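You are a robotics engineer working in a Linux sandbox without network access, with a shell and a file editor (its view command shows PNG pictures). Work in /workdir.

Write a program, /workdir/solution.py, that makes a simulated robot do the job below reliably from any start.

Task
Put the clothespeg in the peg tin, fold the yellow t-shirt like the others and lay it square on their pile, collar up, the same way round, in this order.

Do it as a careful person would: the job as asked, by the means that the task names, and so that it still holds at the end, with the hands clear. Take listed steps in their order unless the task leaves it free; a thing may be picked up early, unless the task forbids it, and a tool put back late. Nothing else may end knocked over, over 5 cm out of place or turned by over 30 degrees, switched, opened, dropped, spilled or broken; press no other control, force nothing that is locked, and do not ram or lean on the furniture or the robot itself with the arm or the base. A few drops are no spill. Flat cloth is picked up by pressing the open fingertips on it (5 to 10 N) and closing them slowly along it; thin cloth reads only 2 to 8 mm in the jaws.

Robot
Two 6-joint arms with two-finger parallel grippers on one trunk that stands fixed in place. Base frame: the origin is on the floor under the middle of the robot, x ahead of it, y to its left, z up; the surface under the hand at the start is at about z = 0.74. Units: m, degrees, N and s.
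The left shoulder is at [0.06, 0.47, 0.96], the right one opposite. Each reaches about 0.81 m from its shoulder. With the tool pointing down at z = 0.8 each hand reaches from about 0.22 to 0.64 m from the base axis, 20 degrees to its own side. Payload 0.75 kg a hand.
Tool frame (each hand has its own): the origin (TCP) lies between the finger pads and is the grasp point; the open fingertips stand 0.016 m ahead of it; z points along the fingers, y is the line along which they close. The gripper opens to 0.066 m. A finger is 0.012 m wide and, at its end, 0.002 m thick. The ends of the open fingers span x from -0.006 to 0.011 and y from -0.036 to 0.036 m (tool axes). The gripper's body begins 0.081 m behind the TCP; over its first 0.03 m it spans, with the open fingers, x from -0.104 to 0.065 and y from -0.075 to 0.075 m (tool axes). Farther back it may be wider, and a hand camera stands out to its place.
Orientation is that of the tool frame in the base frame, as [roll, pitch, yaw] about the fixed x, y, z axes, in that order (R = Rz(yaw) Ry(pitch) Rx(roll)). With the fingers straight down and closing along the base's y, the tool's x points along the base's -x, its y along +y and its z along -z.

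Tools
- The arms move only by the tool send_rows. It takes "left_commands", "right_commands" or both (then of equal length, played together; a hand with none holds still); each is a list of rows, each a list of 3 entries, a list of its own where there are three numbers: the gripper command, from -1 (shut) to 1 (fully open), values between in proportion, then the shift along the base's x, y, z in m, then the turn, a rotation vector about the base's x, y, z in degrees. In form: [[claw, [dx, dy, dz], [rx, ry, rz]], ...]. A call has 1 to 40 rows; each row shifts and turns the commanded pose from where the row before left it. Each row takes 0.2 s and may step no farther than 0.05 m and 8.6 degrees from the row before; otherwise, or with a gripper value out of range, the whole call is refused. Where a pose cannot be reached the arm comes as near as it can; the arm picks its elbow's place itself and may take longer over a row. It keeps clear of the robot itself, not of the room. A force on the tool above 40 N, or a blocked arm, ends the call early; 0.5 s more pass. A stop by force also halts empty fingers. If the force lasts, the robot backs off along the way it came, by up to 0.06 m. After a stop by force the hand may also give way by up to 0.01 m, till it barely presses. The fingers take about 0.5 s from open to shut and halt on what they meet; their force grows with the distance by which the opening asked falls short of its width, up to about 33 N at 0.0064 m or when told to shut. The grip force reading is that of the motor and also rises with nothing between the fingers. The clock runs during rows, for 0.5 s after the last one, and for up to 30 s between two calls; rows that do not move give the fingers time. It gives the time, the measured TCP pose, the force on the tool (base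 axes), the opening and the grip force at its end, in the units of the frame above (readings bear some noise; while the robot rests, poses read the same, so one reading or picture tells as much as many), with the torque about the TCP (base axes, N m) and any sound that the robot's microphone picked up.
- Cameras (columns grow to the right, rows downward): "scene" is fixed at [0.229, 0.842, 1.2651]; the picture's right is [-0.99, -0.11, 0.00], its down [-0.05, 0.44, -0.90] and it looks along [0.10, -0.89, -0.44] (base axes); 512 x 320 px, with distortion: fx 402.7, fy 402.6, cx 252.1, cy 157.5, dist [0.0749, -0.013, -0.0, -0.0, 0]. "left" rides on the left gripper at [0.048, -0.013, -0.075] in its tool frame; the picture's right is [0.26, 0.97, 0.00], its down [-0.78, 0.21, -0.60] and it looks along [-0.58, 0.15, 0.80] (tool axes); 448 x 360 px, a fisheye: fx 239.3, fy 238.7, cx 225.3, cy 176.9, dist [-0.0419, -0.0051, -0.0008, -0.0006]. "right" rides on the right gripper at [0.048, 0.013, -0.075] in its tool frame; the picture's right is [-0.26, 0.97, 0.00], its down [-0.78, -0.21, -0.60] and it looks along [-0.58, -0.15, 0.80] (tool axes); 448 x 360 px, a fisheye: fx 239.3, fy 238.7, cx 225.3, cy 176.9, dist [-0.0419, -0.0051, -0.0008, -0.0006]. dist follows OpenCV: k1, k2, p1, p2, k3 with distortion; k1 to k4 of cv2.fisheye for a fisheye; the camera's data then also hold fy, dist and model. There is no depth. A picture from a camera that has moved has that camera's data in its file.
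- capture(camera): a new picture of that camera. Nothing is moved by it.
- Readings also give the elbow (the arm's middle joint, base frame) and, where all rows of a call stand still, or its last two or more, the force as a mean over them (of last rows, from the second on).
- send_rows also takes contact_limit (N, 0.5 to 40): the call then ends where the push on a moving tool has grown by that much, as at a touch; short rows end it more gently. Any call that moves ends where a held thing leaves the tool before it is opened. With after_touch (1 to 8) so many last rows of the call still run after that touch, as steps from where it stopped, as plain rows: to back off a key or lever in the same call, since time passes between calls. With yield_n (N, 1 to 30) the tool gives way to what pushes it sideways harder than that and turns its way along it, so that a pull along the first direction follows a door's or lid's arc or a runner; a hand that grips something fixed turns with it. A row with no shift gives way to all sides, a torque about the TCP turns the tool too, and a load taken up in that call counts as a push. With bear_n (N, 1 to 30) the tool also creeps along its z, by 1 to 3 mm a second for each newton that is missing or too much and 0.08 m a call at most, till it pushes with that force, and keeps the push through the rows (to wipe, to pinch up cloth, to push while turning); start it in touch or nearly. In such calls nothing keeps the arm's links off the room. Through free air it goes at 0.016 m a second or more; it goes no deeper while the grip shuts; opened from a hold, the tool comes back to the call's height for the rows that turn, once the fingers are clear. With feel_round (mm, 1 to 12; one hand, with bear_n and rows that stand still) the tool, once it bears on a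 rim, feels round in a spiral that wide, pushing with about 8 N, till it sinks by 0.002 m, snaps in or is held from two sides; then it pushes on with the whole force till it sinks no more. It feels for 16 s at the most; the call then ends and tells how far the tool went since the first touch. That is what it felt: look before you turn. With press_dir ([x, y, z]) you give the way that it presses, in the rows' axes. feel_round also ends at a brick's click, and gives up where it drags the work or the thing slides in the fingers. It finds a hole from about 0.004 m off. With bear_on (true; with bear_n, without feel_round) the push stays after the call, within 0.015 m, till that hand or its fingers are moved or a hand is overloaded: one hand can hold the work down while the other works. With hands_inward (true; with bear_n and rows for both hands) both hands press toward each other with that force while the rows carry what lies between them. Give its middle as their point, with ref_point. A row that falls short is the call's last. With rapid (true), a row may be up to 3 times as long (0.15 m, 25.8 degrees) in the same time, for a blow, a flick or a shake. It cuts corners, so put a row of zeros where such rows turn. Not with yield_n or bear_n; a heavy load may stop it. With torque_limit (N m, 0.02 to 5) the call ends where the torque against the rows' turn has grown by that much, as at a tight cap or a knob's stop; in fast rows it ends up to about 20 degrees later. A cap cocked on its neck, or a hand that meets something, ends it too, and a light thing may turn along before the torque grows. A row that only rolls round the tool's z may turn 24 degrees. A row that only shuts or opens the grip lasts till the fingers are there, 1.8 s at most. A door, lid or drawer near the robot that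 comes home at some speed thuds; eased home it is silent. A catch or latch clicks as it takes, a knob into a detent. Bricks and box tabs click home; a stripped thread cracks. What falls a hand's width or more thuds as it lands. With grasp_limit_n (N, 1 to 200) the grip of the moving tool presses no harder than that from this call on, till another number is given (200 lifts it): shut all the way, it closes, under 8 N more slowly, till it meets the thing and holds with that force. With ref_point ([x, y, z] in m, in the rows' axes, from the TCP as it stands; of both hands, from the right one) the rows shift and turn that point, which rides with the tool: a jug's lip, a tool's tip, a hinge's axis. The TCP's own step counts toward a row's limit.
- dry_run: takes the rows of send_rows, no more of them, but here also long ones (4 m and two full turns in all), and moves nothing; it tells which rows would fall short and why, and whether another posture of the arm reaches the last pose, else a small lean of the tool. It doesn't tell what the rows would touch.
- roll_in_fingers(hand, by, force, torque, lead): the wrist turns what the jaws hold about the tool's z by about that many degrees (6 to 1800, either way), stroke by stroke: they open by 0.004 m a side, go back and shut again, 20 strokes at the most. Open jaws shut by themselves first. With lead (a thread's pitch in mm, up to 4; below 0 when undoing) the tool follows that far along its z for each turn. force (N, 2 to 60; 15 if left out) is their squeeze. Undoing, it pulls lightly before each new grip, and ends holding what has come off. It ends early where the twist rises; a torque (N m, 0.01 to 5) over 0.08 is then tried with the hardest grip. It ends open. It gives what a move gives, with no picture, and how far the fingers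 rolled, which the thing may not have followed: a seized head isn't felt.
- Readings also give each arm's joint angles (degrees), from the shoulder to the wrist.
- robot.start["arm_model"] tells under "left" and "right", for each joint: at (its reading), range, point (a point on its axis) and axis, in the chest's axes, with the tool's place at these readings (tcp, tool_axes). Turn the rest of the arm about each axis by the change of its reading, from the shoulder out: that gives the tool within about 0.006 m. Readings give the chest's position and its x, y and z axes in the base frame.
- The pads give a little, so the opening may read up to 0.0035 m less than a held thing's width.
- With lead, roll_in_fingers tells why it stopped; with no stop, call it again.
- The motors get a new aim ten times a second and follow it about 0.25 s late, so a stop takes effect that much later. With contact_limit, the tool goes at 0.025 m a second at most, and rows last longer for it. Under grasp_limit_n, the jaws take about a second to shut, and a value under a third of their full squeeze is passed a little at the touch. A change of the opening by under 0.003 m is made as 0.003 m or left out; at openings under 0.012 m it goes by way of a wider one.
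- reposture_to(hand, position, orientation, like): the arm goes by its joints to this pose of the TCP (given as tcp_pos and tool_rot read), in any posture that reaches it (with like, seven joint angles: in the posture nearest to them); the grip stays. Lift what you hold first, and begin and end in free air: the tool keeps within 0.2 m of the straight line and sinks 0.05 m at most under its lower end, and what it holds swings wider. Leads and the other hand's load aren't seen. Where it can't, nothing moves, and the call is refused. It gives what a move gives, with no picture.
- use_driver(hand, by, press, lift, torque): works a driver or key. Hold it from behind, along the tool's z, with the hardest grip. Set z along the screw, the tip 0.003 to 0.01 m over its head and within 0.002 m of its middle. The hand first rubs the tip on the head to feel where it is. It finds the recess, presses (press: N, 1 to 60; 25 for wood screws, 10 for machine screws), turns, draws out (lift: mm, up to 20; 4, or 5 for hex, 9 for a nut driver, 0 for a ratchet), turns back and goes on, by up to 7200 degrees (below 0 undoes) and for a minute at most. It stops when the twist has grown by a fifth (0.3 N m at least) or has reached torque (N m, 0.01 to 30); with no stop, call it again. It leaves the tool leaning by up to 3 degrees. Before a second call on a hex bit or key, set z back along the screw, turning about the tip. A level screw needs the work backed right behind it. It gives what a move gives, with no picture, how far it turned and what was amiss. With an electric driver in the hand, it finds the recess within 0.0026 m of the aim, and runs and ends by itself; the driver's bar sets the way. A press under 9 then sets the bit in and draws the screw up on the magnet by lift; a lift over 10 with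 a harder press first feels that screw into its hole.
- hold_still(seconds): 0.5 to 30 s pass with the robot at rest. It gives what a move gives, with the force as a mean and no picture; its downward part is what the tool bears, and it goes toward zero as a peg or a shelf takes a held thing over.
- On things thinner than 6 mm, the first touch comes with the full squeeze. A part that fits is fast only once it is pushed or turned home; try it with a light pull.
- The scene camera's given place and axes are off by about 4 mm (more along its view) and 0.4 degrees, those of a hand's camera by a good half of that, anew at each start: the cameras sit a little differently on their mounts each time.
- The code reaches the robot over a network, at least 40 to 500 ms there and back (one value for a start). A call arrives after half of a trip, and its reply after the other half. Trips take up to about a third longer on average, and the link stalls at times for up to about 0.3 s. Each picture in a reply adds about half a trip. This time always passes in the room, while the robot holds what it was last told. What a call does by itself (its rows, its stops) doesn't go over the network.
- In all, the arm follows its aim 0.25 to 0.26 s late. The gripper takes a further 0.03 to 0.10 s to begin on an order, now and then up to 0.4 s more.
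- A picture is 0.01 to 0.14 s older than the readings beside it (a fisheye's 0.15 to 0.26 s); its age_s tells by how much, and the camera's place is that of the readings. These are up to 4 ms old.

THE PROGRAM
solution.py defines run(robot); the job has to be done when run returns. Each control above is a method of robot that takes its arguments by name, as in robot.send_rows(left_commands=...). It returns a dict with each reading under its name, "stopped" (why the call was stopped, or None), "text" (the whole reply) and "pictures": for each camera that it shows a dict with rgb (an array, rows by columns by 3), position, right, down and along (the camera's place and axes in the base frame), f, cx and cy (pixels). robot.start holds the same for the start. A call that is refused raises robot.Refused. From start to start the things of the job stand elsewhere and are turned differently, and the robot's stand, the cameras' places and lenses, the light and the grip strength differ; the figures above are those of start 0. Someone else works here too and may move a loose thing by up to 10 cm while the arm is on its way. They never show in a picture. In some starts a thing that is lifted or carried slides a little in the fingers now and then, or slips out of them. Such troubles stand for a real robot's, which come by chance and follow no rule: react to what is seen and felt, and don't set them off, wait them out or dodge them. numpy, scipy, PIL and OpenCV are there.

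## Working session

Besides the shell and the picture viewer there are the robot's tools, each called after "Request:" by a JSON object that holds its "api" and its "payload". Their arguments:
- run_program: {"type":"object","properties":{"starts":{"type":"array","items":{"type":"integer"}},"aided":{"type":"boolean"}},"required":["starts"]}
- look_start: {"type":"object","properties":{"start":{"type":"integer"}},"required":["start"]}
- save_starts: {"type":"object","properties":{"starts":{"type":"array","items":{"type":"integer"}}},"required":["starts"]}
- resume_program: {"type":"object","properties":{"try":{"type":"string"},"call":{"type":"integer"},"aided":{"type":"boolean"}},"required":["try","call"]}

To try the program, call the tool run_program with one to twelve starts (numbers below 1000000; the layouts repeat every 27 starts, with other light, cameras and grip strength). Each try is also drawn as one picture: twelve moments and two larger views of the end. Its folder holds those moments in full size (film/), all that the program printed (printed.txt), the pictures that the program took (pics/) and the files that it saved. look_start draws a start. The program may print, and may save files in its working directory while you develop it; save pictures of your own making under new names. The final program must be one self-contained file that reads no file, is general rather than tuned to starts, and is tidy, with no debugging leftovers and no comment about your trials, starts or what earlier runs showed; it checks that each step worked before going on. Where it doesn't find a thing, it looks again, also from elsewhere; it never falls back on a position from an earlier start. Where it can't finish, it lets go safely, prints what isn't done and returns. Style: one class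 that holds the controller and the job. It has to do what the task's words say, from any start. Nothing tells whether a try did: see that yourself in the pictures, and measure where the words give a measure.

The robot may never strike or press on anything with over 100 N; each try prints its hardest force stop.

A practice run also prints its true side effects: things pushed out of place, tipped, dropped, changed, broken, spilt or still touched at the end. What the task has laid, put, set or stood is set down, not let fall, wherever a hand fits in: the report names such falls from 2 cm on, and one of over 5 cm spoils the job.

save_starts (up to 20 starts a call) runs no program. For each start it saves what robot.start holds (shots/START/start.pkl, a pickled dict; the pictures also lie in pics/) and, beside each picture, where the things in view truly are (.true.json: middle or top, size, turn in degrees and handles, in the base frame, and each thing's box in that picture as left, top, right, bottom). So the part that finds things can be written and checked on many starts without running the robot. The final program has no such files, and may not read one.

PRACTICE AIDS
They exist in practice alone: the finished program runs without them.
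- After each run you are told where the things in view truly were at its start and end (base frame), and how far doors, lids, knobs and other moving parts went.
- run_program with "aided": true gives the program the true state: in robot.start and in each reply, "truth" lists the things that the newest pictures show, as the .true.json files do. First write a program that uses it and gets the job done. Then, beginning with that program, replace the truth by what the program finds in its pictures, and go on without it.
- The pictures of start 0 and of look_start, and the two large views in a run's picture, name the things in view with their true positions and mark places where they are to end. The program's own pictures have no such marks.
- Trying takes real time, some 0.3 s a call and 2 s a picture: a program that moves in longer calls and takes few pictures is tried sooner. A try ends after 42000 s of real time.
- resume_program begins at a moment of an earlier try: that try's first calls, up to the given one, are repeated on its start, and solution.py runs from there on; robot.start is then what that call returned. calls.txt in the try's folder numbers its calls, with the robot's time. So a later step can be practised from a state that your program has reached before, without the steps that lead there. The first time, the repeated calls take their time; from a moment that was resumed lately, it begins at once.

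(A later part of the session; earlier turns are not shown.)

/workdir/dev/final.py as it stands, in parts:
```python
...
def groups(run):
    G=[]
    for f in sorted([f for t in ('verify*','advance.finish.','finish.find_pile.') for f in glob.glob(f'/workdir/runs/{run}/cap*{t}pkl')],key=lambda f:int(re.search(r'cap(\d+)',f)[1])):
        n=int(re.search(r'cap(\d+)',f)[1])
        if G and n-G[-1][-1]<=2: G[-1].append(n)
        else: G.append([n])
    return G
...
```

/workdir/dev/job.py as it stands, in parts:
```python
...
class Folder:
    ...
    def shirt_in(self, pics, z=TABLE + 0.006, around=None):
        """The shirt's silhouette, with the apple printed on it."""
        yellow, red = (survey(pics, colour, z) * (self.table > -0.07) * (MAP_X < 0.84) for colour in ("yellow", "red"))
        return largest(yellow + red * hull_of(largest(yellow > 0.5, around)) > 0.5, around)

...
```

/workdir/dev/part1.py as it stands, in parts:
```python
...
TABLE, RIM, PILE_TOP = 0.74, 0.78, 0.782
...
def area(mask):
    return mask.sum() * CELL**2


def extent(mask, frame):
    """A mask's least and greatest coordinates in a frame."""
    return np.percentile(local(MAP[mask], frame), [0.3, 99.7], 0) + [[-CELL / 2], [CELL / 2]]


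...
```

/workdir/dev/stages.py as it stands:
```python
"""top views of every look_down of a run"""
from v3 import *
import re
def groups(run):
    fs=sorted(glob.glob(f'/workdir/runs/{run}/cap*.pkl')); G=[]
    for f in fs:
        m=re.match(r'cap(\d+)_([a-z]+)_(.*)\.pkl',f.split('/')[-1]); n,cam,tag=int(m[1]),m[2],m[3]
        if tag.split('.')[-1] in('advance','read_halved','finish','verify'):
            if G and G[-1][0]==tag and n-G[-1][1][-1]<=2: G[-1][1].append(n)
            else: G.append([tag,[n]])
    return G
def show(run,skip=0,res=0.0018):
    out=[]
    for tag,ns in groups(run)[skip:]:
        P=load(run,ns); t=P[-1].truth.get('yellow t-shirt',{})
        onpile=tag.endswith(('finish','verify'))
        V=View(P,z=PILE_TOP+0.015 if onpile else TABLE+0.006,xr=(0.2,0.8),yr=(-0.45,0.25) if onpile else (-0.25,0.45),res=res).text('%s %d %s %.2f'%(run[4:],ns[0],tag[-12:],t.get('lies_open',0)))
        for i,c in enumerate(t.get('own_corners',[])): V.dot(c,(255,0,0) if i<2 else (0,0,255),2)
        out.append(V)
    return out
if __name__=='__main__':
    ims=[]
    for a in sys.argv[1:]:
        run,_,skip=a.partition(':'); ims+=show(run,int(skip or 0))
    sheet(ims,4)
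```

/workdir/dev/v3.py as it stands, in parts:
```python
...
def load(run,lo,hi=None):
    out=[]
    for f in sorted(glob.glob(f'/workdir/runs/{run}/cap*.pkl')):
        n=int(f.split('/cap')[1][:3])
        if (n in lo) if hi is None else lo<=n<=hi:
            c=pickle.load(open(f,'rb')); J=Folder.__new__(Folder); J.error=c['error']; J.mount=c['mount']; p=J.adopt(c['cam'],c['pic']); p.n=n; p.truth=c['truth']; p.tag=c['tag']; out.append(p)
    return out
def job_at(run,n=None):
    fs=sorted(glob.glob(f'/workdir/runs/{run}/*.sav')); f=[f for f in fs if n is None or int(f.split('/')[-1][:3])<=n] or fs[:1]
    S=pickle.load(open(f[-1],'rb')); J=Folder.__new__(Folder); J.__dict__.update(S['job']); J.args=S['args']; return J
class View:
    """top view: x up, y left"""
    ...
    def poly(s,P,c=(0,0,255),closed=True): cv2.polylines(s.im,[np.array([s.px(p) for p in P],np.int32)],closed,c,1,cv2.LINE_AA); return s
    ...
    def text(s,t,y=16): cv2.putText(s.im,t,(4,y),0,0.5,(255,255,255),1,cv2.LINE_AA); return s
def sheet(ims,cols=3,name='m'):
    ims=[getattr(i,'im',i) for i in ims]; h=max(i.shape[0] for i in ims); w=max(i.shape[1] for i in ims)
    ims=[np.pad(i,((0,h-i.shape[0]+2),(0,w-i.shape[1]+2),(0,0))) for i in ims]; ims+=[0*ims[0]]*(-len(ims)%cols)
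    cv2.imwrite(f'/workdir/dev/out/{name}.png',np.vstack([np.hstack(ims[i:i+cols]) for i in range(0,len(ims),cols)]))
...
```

View /workdir/dev/out/m.png

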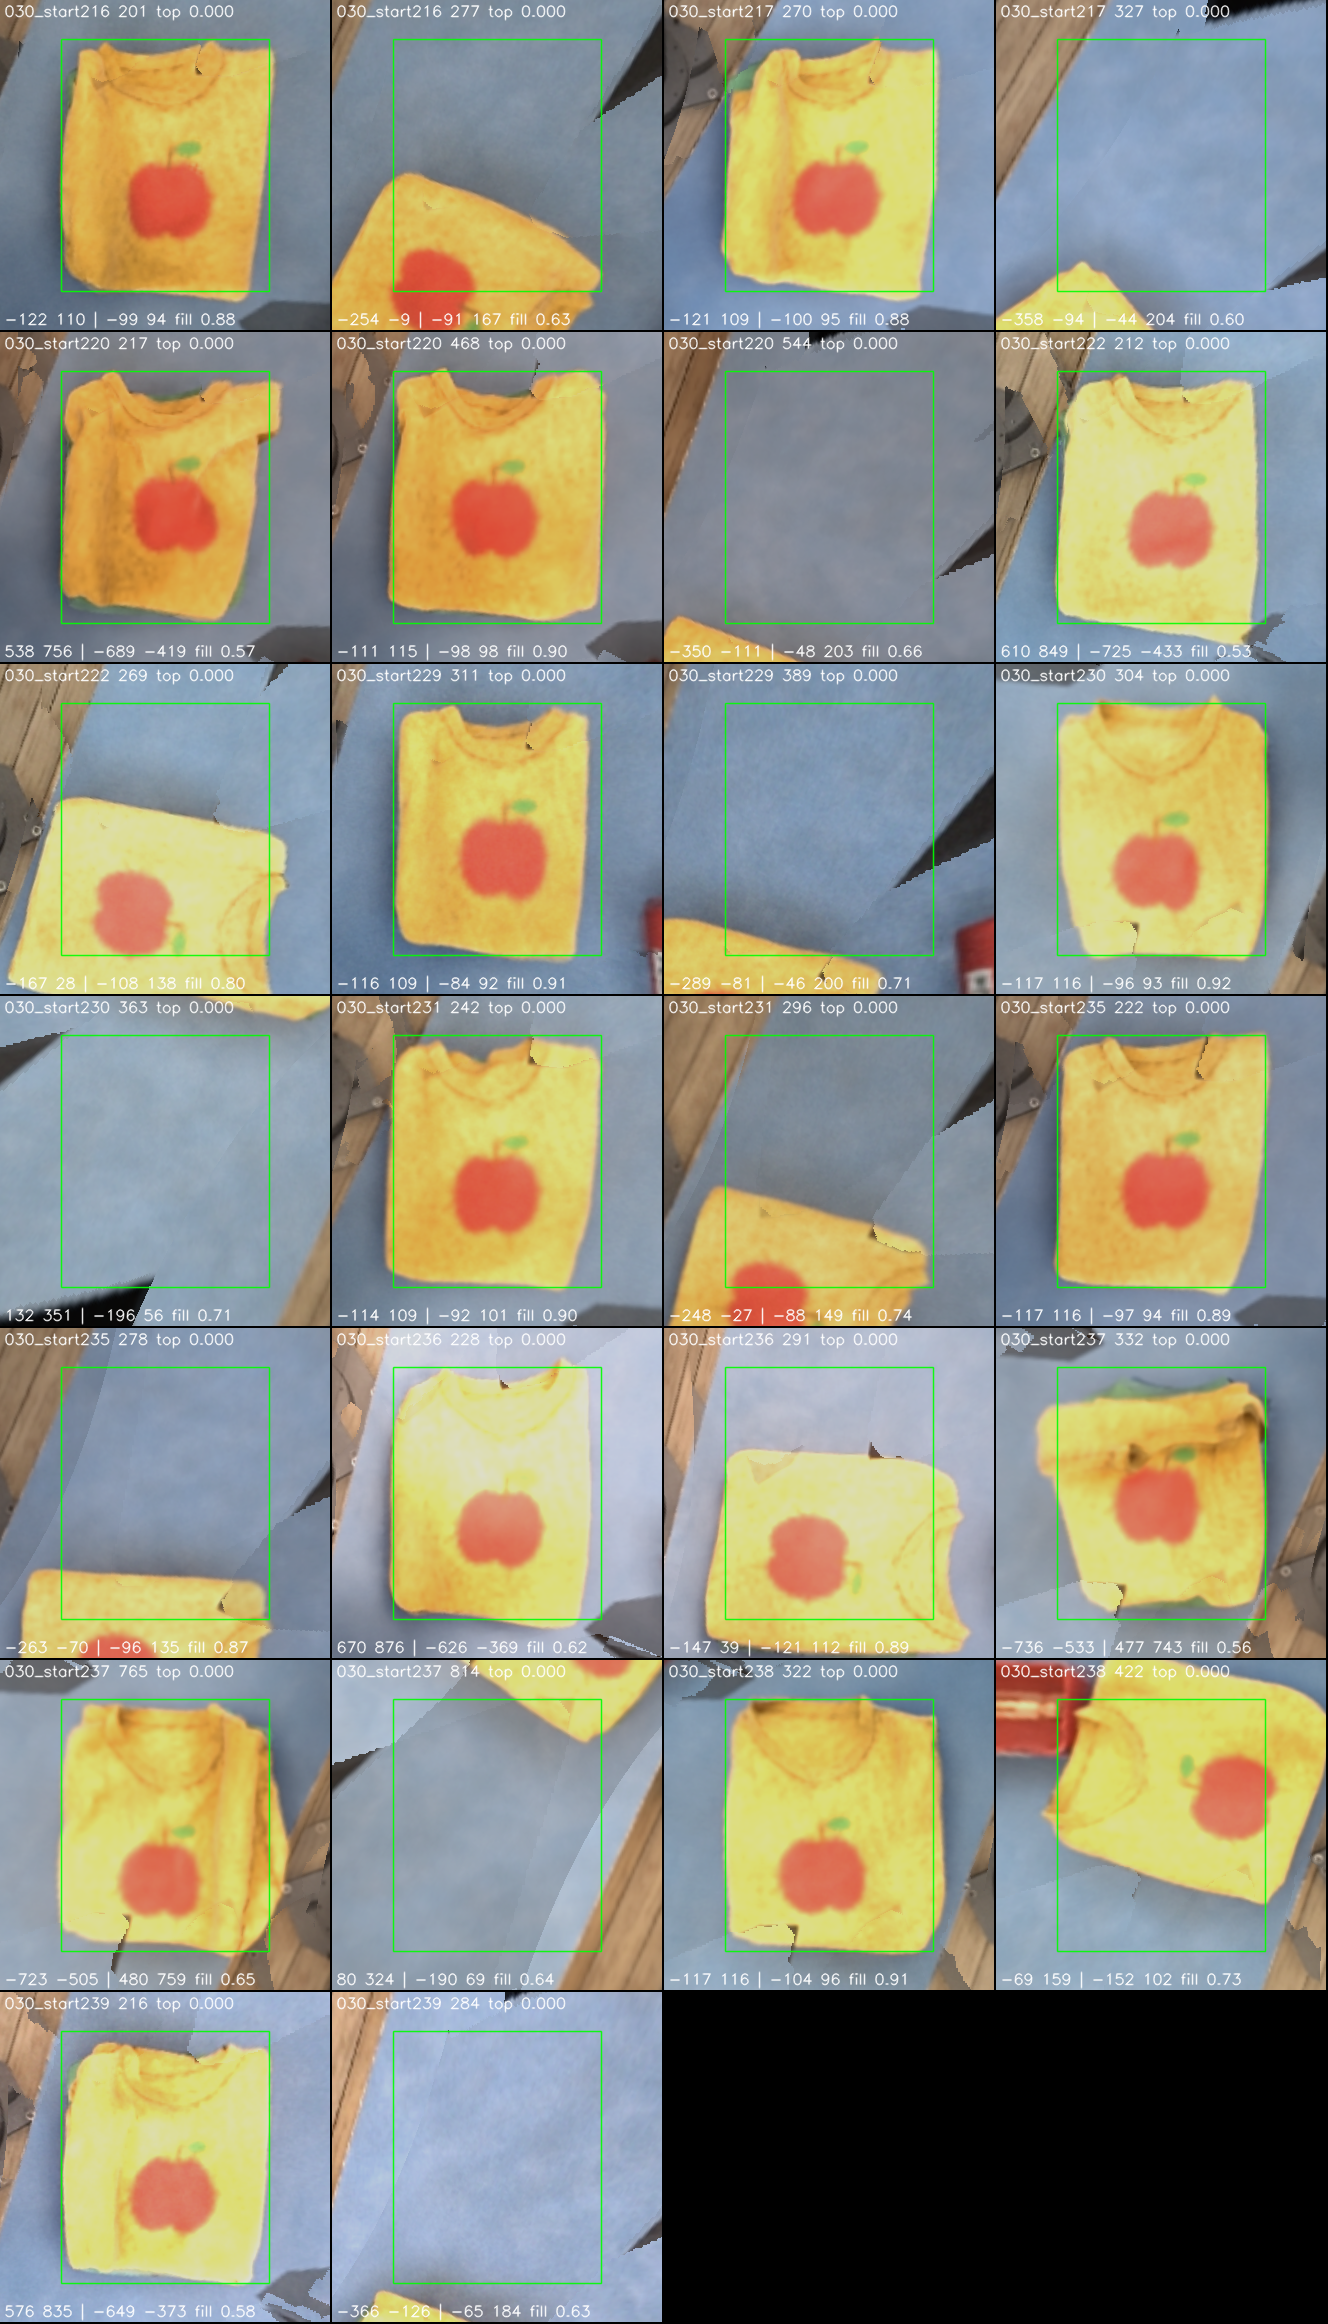

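```bash
cd /workdir/dev; ls ../runs/030_start237 | grep -v 'cap\|sav'; ls ../runs/030_start237/film; cat v3.py; cat > ends.py <<'E'
"""last views of the bundle, framed on the true end place of the green shirt"""
from final import *
END={'030':{216:(.416,-.325,-93),217:(.44,-.419,-107),220:(.406,-.427,-90),222:(.408,-.251,-77),229:(.377,-.398,-87),230:(.422,-.443,-85),231:(.422,-.332,-78),235:(.448,-.347,-69),236:(.435,-.228,-79),237:(.415,-.401,-100),238:(.403,-.247,-87),239:(.419,-.438,-101)}}
ims=[]
for k,(x,y,a) in END[sys.argv[1]].items():
    run='%s_start%d'%(sys.argv[1],k); ns=groups(run)[-1]; P=load(run,ns); fr=np.array([x,y,a+90]); J=job_at(run,ns[0])
    V=View(P,PILE_TOP+0.018,xr=(-0.15,0.15),yr=(-0.15,0.15),res=0.3/330,frame=fr); V.im=(V.im/1.15).astype(np.uint8)
    V.poly(np.array([[1,1],[1,-1],[-1,-1],[-1,1]])*[0.1145,0.0945],(0,255,0))
    m=J.shirt_in(P,PILE_TOP+0.015,fr[:2]); e=extent(m,fr)
    V.text(run).text('%.0f %.0f | %.0f %.0f fill %.2f'%(*(e.T.ravel()*1e3),area(m)/np.prod(e[1]-e[0])),324); ims.append(V)
sheet(ims,4)
E
python3 ends.py 030 && echo ok
```

```text
calls.txt
film
film.png
log.txt
pics
printed.txt
solution.py
00_0s.png
01_54s.png
02_102s.png
03_169s.png
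04_240s.png
05_367s.png
06_506s.png
07_593s.png
08_695s.png
09_835s.png
10_1032s.png
11_1207s.png
import sys,glob,pickle,time; sys.path.insert(0,'/workdir/dev')
from job import *
def load(run,lo,hi=None):
    out=[]
    for f in sorted(glob.glob(f'/workdir/runs/{run}/cap*.pkl')):
        n=int(f.split('/cap')[1][:3])
        if (n in lo) if hi is None else lo<=n<=hi:
            c=pickle.load(open(f,'rb')); J=Folder.__new__(Folder); J.error=c['error']; J.mount=c['mount']; p=J.adopt(c['cam'],c['pic']); p.n=n; p.truth=c['truth']; p.tag=c['tag']; out.append(p)
    return out
def job_at(run,n=None):
    fs=sorted(glob.glob(f'/workdir/runs/{run}/*.sav')); f=[f for f in fs if n is None or int(f.split('/')[-1][:3])<=n] or fs[:1]
    S=pickle.load(open(f[-1],'rb')); J=Folder.__new__(Folder); J.__dict__.update(S['job']); J.args=S['args']; return J
class View:
    """top view: x up, y left"""
    def __init__(s,pics,z=TABLE+0.005,xr=(0.2,0.8),yr=(-0.3,0.5),res=0.0016,frame=(0,0,0)):
        s.x1,s.y1,s.res=xr[1],yr[1],res; X,Y=np.meshgrid(np.arange(xr[1],xr[0],-res),np.arange(yr[1],yr[0],-res),indexing='ij'); s.G=np.stack([X,Y],-1); P=at(placed(s.G,frame),z); acc=0; W=1e-12
        for p in pics:
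            p.colours=p.colours or colours(p); uv=project(p,P).astype(np.float32); r=lambda im: cv2.remap(np.asarray(im,np.float32),uv[...,0],uv[...,1],cv2.INTER_LINEAR)
            v=P-p.position; d=length(v); w=((r(p.colours['clear'])>0.99)+1e-4)*(r(np.ones(p.rgb.shape[:2]))>0.99)*(v@p.R[:,2]>0.3*d)*(v[...,2]**6/d**8)**2
            acc=acc+w[...,None]*r(p.rgb); W=W+w
        s.im=np.ascontiguousarray(np.clip(acc/W[...,None]*1.15,0,255).astype(np.uint8)[...,::-1])
    def px(s,p): return int(round((s.y1-p[1])/s.res)),int(round((s.x1-p[0])/s.res))
    def poly(s,P,c=(0,0,255),closed=True): cv2.polylines(s.im,[np.array([s.px(p) for p in P],np.int32)],closed,c,1,cv2.LINE_AA); return s
    def dot(s,p,c=(255,0,0),r=3): cv2.circle(s.im,s.px(p),r,c,-1); return s
    def mask(s,m,c=(255,255,255)):
        M=lookup(m.astype(np.float32),s.G)>0.5; s.im[M&~ndimage.binary_erosion(M)]=c; return s
    def text(s,t,y=16): cv2.putText(s.im,t,(4,y),0,0.5,(255,255,255),1,cv2.LINE_AA); return s
def sheet(ims,cols=3,name='m'):
    ims=[getattr(i,'im',i) for i in ims]; h=max(i.shape[0] for i in ims); w=max(i.shape[1] for i in ims)
    ims=[np.pad(i,((0,h-i.shape[0]+2),(0,w-i.shape[1]+2),(0,0))) for i in ims]; ims+=[0*ims[0]]*(-len(ims)%cols)
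    cv2.imwrite(f'/workdir/dev/out/{name}.png',np.vstack([np.hstack(ims[i:i+cols]) for i in range(0,len(ims),cols)]))
def raw(p):
    im=np.ascontiguousarray(p.rgb[...,::-1]); cv2.putText(im,'%d %s'%(p.n,p.tag[-22:]),(4,16),0,0.5,(255,255,255),1,cv2.LINE_AA); return im
ok
```

View /workdir/dev/out/m.png

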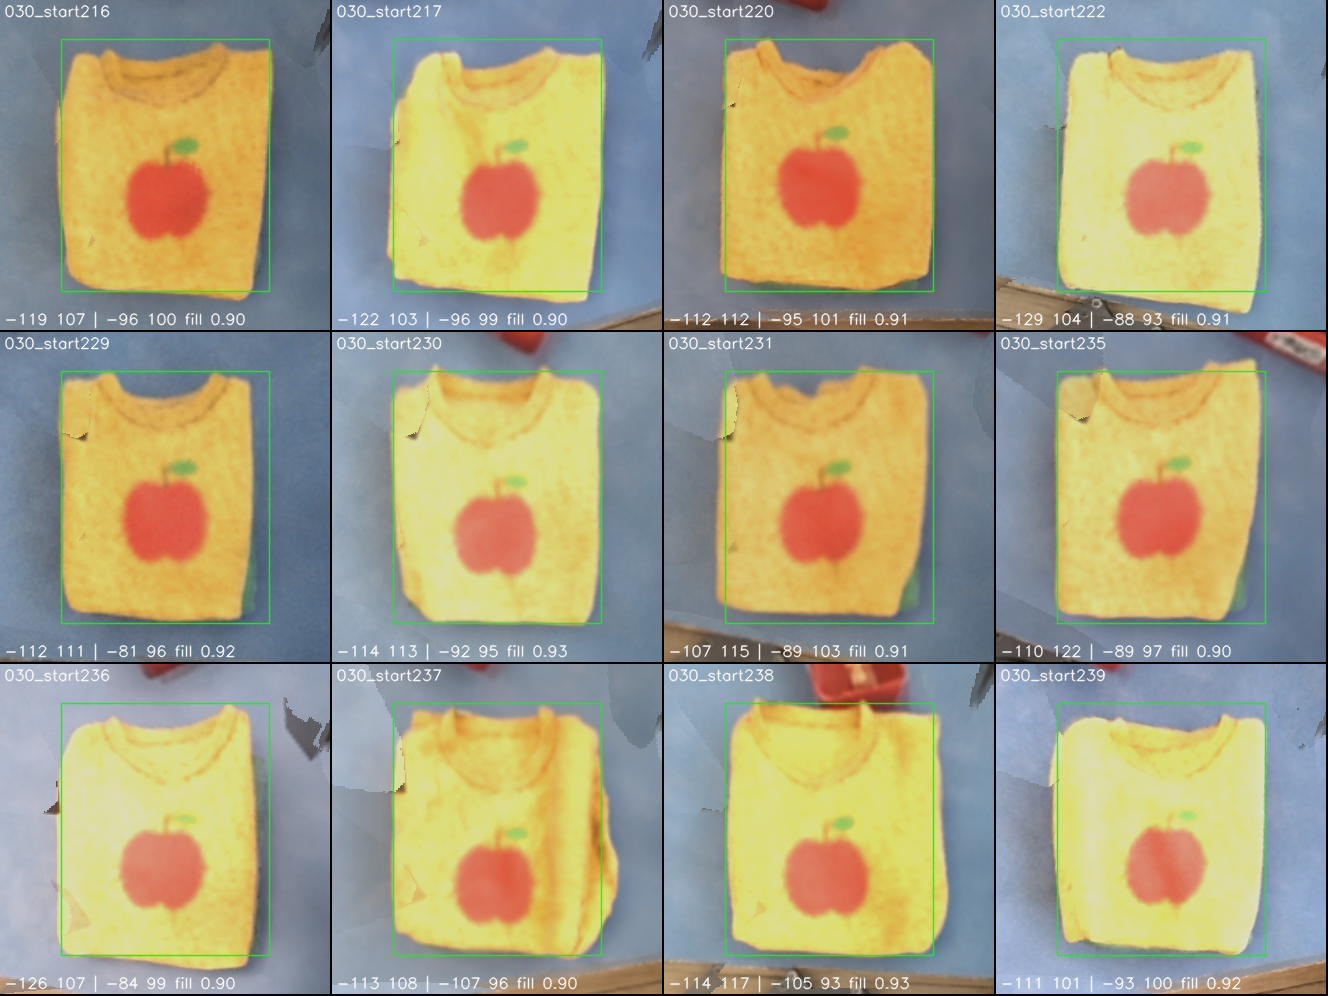

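View /workdir/runs/030_start237/film.png

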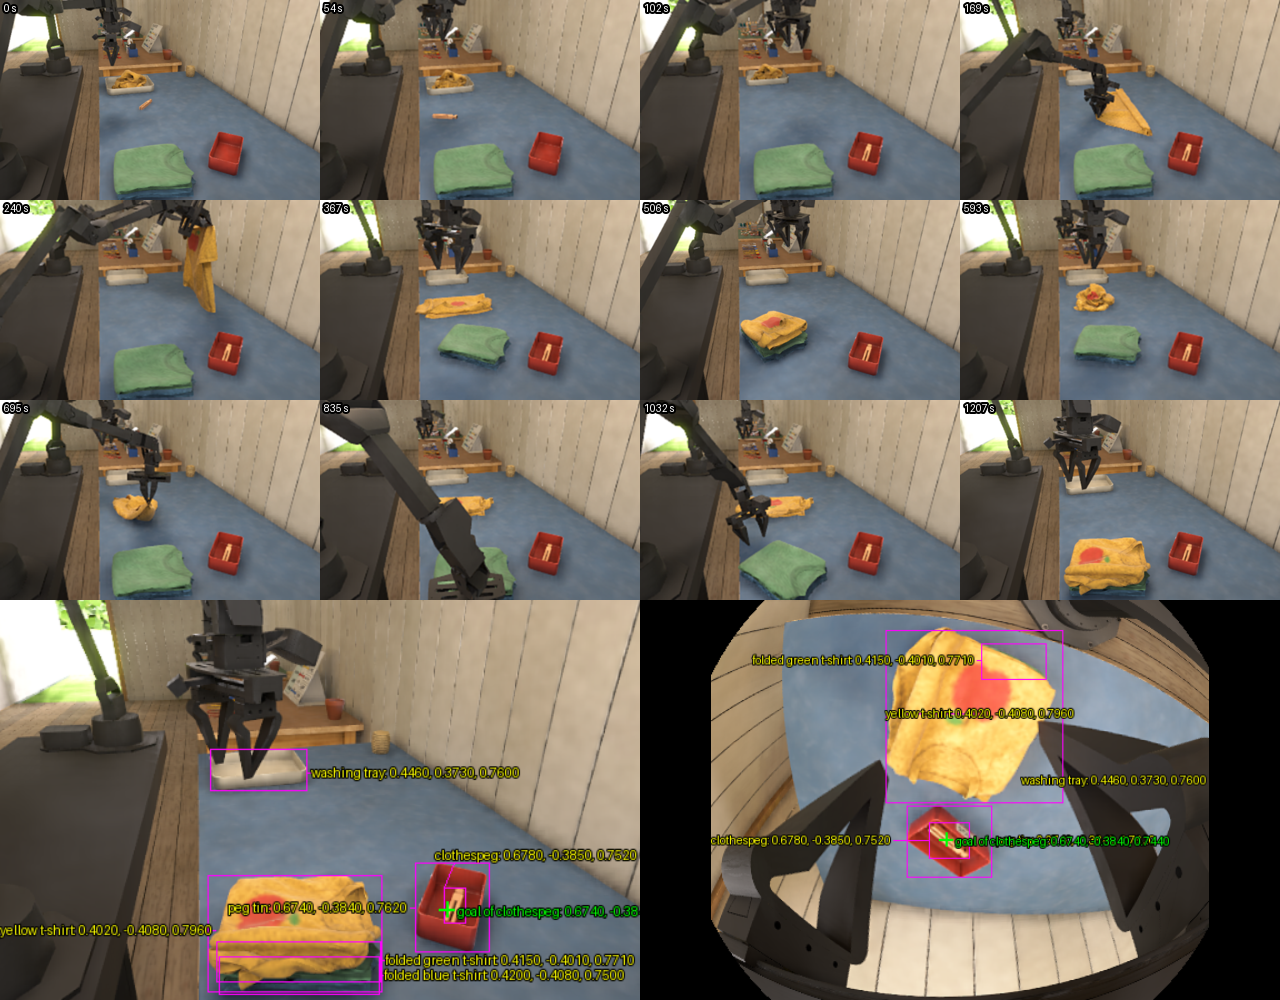

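```bash
cd /workdir/dev; cat halves.py; python3 halves.py 030_start237 030_start220 030_start238 030_start230 030_start217 030_start239 && echo ok
```

```text
"""flat lie before halving and the halved shirt"""
from v3 import *
from stages import groups
ims=[]
for run in sys.argv[1:]:
    G=groups(run)
    for i,(tag,ns) in enumerate(G):
        if tag.endswith('finish.read_halved'):
            for tag2,n2 in (G[i-1],G[i]):
                P=load(run,n2); t=P[-1].truth.get('yellow t-shirt',{})
                V=View(P,z=TABLE+0.008,xr=(0.22,0.82),yr=(-0.22,0.38),res=0.0018).text('%s %d %s'%(run[4:],n2[0],tag2[-12:]))
                V.im=(V.im/1.15).astype(np.uint8)
                for k,c in enumerate(t.get('own_corners',[])): V.dot(c,(255,0,0) if k<2 else (0,0,255),2)
                if 'neck' in t: V.dot(t['neck'],(0,0,0),2)
                ims.append(V)
sheet(ims,4)
ok
```

```bash
cd /workdir/runs; grep -n -A42 '> take_halved' 030_start237/log.txt | cut -c1-270 | grep -v 'read_halved \[[0-9.]* s'
```

```text
364:   > take_halved [-90]
365-    > read_halved [-90]
368-     = read_halved <frame=[0.477, 0.388, -93.606] fold=0.215 mask=arr(220, 400) top=right> (cpu 0.8)
369-    > pinch [{left:[0.377, 0.153] right:[0.37, 0.032]} {left:-93.606 right:-93.606} 0.060 1]
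370-#320 take_halved.pinch [464.7 s,18 rows,real 19/5762]  | l [0.378,0.159,0.8] e[3,3,5] lean 21 F[1,0,2] w59.9 | r [0.369,0.03,0.801] e[2,-1,-2] lean 7 F[0,0,1] w59.9
371-#321 take_halved.pinch [466.9 s,5 rows,real 91/5854]  | l [0.372,0.159,0.746] e[7,0,13] lean 22 F[1,0,13] w7.0 | r [0.366,0.028,0.751] e[10,2,11] lean 8 F[1,-1,13] w8.4
372-#322 take_halved.pinch [467.7 s,1 rows,real 37/5891]  | l [0.372,0.159,0.791] e[-2,3,-9] lean 20 F[2,-4,-3] w5.9 | r [0.366,0.028,0.796] e[-1,-5,-17] lean 6 F[3,5,-2] w7.6
373-    > hoist [{left:[0.417, 0.156, 1.132] right:[0.41, 0.029, 1.132]}]
374-#323 take_halved.hoist [470.6 s,9 rows,real 97/5989]  | l [0.416,0.158,1.148] e[4,2,2] lean 7 F[-5,4,-6] w5.9 | r [0.406,0.02,1.145] e[-1,5,-14] lean 35 F[-4,-3,-4] w7.6
375-    = take_halved {left:-0.077 right:0.044} (cpu 1.4)
376-   > drape [{left:-0.077 right:0.044} 1]
377-    > hoist [{left:[0.301, -0.169, 1.137] right:[0.355, -0.289, 1.137]}]
378-#324 drape.hoist [473.9 s,12 rows,real 115/6104]  | l [0.296,-0.157,1.146] e[-4,0,-10] lean 52 F[-1,8,-4] w3.9 | r [0.355,-0.289,1.153] e[3,7,-5] lean 1 F[3,2,3] w7.6
379-#325 finish.drape [476.3 s,8 rows,real 76/6180]  | l [0.424,-0.103,0.981] e[-6,6,-8] lean 34 F[-5,7,-2] w3.9 | r [0.483,-0.231,0.984] e[-5,7,-7] lean 2 F[-6,-2,-1] w7.6
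380-#326 finish.drape [477.2 s,1 rows,real 24/6204]  | l [0.442,-0.095,0.967] e[-7,4,-8] lean 34 F[-4,6,-1] w3.9 | r [0.501,-0.223,0.969] e[-4,6,-6] lean 1 F[-7,-2,-1] w7.6
381-#327 finish.drape [479.4 s,7 rows,real 81/6285]  | l [0.305,-0.159,0.822] e[0,5,-1] lean 25 F[0,5,2] w3.9 | r [0.361,-0.286,0.824] e[1,3,-1] lean 1 F[3,3,0] w7.6
382-#328 finish.drape [485.9 s,3 rows,real 212/6497]  | l [0.305,-0.159,0.902] e[-1,5,-28] lean 25 F[0,-2,-2] w30.0 | r [0.361,-0.286,0.904] e[-4,-1,-9] lean 2 F[-1,0,-2] w30.5
383-   > pat 
384-#329 finish.pat [492.5 s,30 rows,real 68/6565]  | l [0.34,0.42,1.04] e[-2,-2,0] lean 2 F[0,-1,-2] w65.8 | r [0.408,-0.112,0.9] e[-3,-4,-13] lean 3 F[0,0,-2] w35.6
385-#330 finish.pat [495.3 s,11 rows,real 51/6616]  | l [0.34,0.42,1.04] e[-2,-2,0] lean 2 F[1,0,-2] w65.8 | r [0.308,-0.157,0.9] e[-1,-3,-12] lean 2 F[0,0,-2] w34.4
386-#331 advance.finish [498.5 s,13 rows,real 14/6630]  | l [0.34,0.42,1.04] e[-1,-2,1] lean 2 F[0,0,-2] w65.8 | r [0.349,-0.235,1.06] e[-2,3,-10] lean 2 F[0,1,-2] w66.1
387-#333 advance.finish [500.2 s,5 rows,real 4/6636]  | l [0.34,0.42,1.04] e[-1,-2,1] lean 2 F[1,-1,-1] w65.8 | r [0.327,-0.303,1.06] e[2,4,-3] lean 1 F[3,3,2] w66.1
388-   > verify [pics2]
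389-    = flaws [its size is off its collar is turned under] (cpu 0.3)
390-    ! verify the shirt is not neat: its size is off, its collar is turned under
391-   ! finish the shirt is not neat: its size is off, its collar is turned under
392-  ! advance the shirt is not neat: its size is off, its collar is turned under
393- > set_down 
394-#335 set_down [502.0 s,3 rows,real 5/6643]  | l [0.34,0.42,1.12] e[0,1,2] lean 1 F[-4,0,-1] w54.9 | r [0.327,-0.303,1.14] e[0,3,-5] lean 1 F[-3,-2,-2] w54.9
395- > advance 
396-#336 advance [503.8 s,6 rows,real 4/6647]  | l [0.37,0.24,1.105] e[-2,3,3] lean 1 F[-4,2,-3] w65.8 | r [0.37,-0.1,1.105] e[0,4,-5] lean 2 F[-5,-6,-5] w66.1
397-#339 advance [505.5 s,4 rows,real 4/6653]  | l [0.5,0.26,1.08] e[-2,3,-1] lean 8 F[-6,2,-3] w65.8 | r [0.5,-0.12,1.08] e[-2,3,-4] lean 15 F[-6,-4,-2] w66.1
398-  > take_off [[0.396, -0.219, 0.74]]
399-#343 advance.take_off [508.6 s,6 rows,real 5/6662]  | r [0.349,-0.238,1.06] e[3,8,-3] lean 1 F[4,4,2] w66.1
400-#345 advance.take_off [510.3 s,5 rows,real 3/6667]  | r [0.328,-0.305,1.06] e[2,6,-1] lean 1 F[4,2,1] w66.1
401-   > lift_heap [right pics2]
402-#347 take_off.lift_heap [512.1 s,5 rows,real 4/6672]  | l [0.34,0.42,1.04] e[4,1,7] lean 1 F[4,-1,2] w65.8 | r [0.393,-0.216,0.92] e[-1,-3,-1] lean 2 F[-3,-4,-1] w66.1
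403-#348 take_off.lift_heap [518.9 s,5 rows,real 158/6831]  | r [0.393,-0.216,0.825] e[2,0,0] lean 1 F[-2,-1,1] w2.5
404-   > lay_aside [right]
405-#349 take_off.lay_aside [525.0 s,27 rows,real 115/6946]  | l [0.34,0.42,1.04] e[2,2,5] lean 1 F[2,-1,1] w65.8 | r [0.44,0.08,0.8] e[-4,2,-2] lean 21 F[0,0,2] w2.2
406-#350 take_off.lay_aside [531.0 s,3 rows,real 131/7077]  | r [0.44,0.08,0.88] e[-6,-2,-27] lean 22 F[4,5,-2] w55.4
--
898:   > take_halved [-90]
899-    > read_halved [-90]
902-     = read_halved <frame=[0.438, 0.365, -88.423] fold=0.198 mask=arr(220, 400) top=right> (cpu 0.7)
903-    > pinch [{left:[0.359, 0.14] right:[0.363, 0.001]} {left:-88.423 right:-88.423} 0.060 1]
904-#753 take_halved.pinch [1084.3 s,17 rows,real 8/11293]  | l [0.359,0.145,0.8] e[0,3,3] lean 15 F[1,-1,2] w59.6 | r [0.363,-0.0,0.801] e[1,-2,3] lean 5 F[1,1,1] w59.9 stops so far: 1, the hardest at 44 N
905-#754 take_halved.pinch [1086.0 s,5 rows,real 31/11323]  | l [0.357,0.144,0.748] e[1,-4,13] lean 17 F[-2,1,19] w8.4 | r [0.36,-0.001,0.747] e[5,1,14] lean 6 F[2,1,11] w7.3 stops so far: 1, the hardest at 44 N
906-#755 take_halved.pinch [1086.8 s,1 rows,real 18/11342]  | l [0.357,0.144,0.793] e[-5,3,-10] lean 15 F[2,-3,-4] w7.3 | r [0.36,-0.001,0.792] e[-2,-7,-10] lean 4 F[4,5,-1] w7.3 stops so far: 1, the hardest at 44 N
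907-    > hoist [{left:[0.399, 0.143, 1.132] right:[0.403, -0.002, 1.132]}]
908-#756 take_halved.hoist [1089.7 s,9 rows,real 62/11404]  | l [0.398,0.145,1.148] e[0,0,-5] lean 5 F[-5,4,-5] w7.3 | r [0.399,-0.009,1.146] e[-2,7,-1] lean 30 F[-4,-5,-3] w7.0 stops so far: 1, the hardest at 44 N
909-    = take_halved {left:-0.086 right:0.053} (cpu 1.2)
910-   > drape [{left:-0.086 right:0.053} 1]
911-    > hoist [{left:[0.282, -0.138, 1.137] right:[0.345, -0.273, 1.137]}]
912-#757 drape.hoist [1092.5 s,10 rows,real 56/11461]  | l [0.278,-0.127,1.148] e[-1,-1,-11] lean 44 F[-1,8,-4] w7.0 | r [0.345,-0.273,1.153] e[3,7,4] lean 1 F[3,5,2] w7.0 stops so far: 1, the hardest at 44 N
913-#758 finish.drape [1094.8 s,8 rows,real 39/11500]  | l [0.406,-0.073,0.982] e[-5,1,-11] lean 24 F[-5,8,-3] w7.0 | r [0.472,-0.214,0.984] e[-7,0,-1] lean 2 F[-6,-2,-2] w7.0 stops so far: 1, the hardest at 44 N
914-#759 finish.drape [1095.7 s,1 rows,real 15/11515]  | l [0.424,-0.064,0.971] e[-5,1,-11] lean 24 F[-4,8,-2] w7.0 | r [0.49,-0.206,0.963] e[-5,-1,1] lean 2 F[-6,-2,-2] w7.0 stops so far: 1, the hardest at 44 N
915-#760 finish.drape [1098.2 s,8 rows,real 50/11566]  | l [0.287,-0.131,0.823] e[0,3,-4] lean 15 F[-1,2,2] w7.0 | r [0.351,-0.27,0.824] e[0,0,1] lean 1 F[3,2,-1] w7.0 stops so far: 1, the hardest at 44 N
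916-#761 finish.drape [1100.8 s,3 rows,real 97/11663]  | l [0.287,-0.131,0.903] e[-1,5,-25] lean 15 F[3,-8,0] w30.2 | r [0.351,-0.27,0.904] e[-4,-2,-5] lean 2 F[0,0,-2] w30.0 stops so far: 1, the hardest at 44 N
917-   > pat 
918-#762 finish.pat [1107.4 s,30 rows,real 31/11694]  | l [0.34,0.42,1.04] e[-2,-1,-4] lean 2 F[1,-2,-2] w66.1 | r [0.393,-0.088,0.9] e[-3,-5,-10] lean 3 F[0,0,-3] w35.0 stops so far: 1, the hardest at 44 N
919-#763 finish.pat [1110.2 s,11 rows,real 23/11717]  | l [0.34,0.42,1.04] e[-1,-1,-3] lean 2 F[1,0,-1] w66.1 | r [0.293,-0.134,0.9] e[-1,-4,-9] lean 2 F[0,-1,-2] w35.0 stops so far: 1, the hardest at 44 N
920-#764 advance.finish [1113.2 s,12 rows,real 11/11728]  | l [0.34,0.42,1.04] e[-1,-1,-3] lean 2 F[1,0,-1] w66.1 | r [0.336,-0.214,1.06] e[0,1,-4] lean 2 F[-2,-1,-2] w65.8 stops so far: 1, the hardest at 44 N
921-#766 advance.finish [1114.9 s,5 rows,real 3/11732]  | l [0.34,0.42,1.04] e[-1,0,-3] lean 2 F[1,-1,-2] w66.1 | r [0.319,-0.284,1.06] e[1,2,2] lean 1 F[3,2,2] w65.8 stops so far: 1, the hardest at 44 N
922-   > verify [pics2]
923-    = flaws [] (cpu 0.3)
924-   > return_pile 
925-      best_push [('right', '[0.314, -0.098, 294.904]', '[0.327, -0.151, 302.066]'), np.float64(6.1)] (cpu 0.0)
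926-    > push [right arr(6, 3) arr(220, 400)]
927-#768 return_pile.push [1128.9 s,11 rows,real 22/11766]  | l [0.34,0.42,1.04] e[-1,-1,-1] lean 2 F[1,0,-1] w66.1 | r [0.297,-0.059,0.774] e[-2,-2,4] lean 28 F[1,0,2] w65.8 stops so far: 1, the hardest at 44 N
928-#769 return_pile.push [1129.9 s,2 rows,real 2/11768]  | r [0.3,-0.059,0.755] e[-4,-4,3] lean 21 F[-1,0,9] w65.0 stops so far: 1, the hardest at 44 N
929-#770 return_pile.push [1131.0 s,2 rows,real 7/11775]  | r [0.313,-0.089,0.759] e[-5,-1,-1] lean 28 F[1,2,-1] w65.8 stops so far: 1, the hardest at 44 N
930-#771 return_pile.push [1131.8 s,1 rows,real 11/11785]  | r [0.316,-0.1,0.759] e[-7,-3,-2] lean 29 F[2,6,0] w65.8 stops so far: 1, the hardest at 44 N
931-#772 return_pile.push [1132.8 s,2 rows,real 14/11799]  | r [0.328,-0.142,0.76] e[-6,-3,-2] lean 29 F[1,5,-2] w65.8 stops so far: 1, the hardest at 44 N
932-#773 return_pile.push [1133.9 s,2 rows,real 7/11806]  | r [0.329,-0.141,0.76] e[-6,-3,-3] lean 29 F[0,3,-2] w65.8 stops so far: 1, the hardest at 44 N
933-#774 return_pile.push [1135.3 s,4 rows,real 8/11814]  | r [0.302,-0.099,0.886] e[-3,-6,-8] lean 30 F[0,0,-3] w65.8 stops so far: 1, the hardest at 44 N
934-    > find_pile [[0.402, -0.239, 300.633]]
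935-#775 return_pile.find_pile [1138.9 s,14 rows,real 7/11822]  | l [0.34,0.42,1.04] e[-1,0,0] lean 2 F[2,-1,-2] w66.1 | r [0.355,-0.255,1.06] e[2,2,0] lean 2 F[4,3,1] w65.8 stops so far: 1, the hardest at 44 N
936-#777 return_pile.find_pile [1140.6 s,5 rows,real 4/11828]  | l [0.34,0.42,1.04] e[-1,0,0] lean 2 F[0,-1,-1] w66.1 | r [0.33,-0.322,1.06] e[1,3,2] lean 2 F[3,3,3] w65.8 stops so far: 1, the hardest at 44 N
937-     = pile_in [0.399, -0.249, 296.795] (cpu 0.3)
938-     = find_pile pics2 (cpu 0.3)
939-      best_push [('right', '[0.312, -0.165, 296.795]', '[0.348, -0.291, 325.443]'), np.float64(5.2)] (cpu 0.0)
940-    > push [right arr(11, 3) arr(220, 400)]
```

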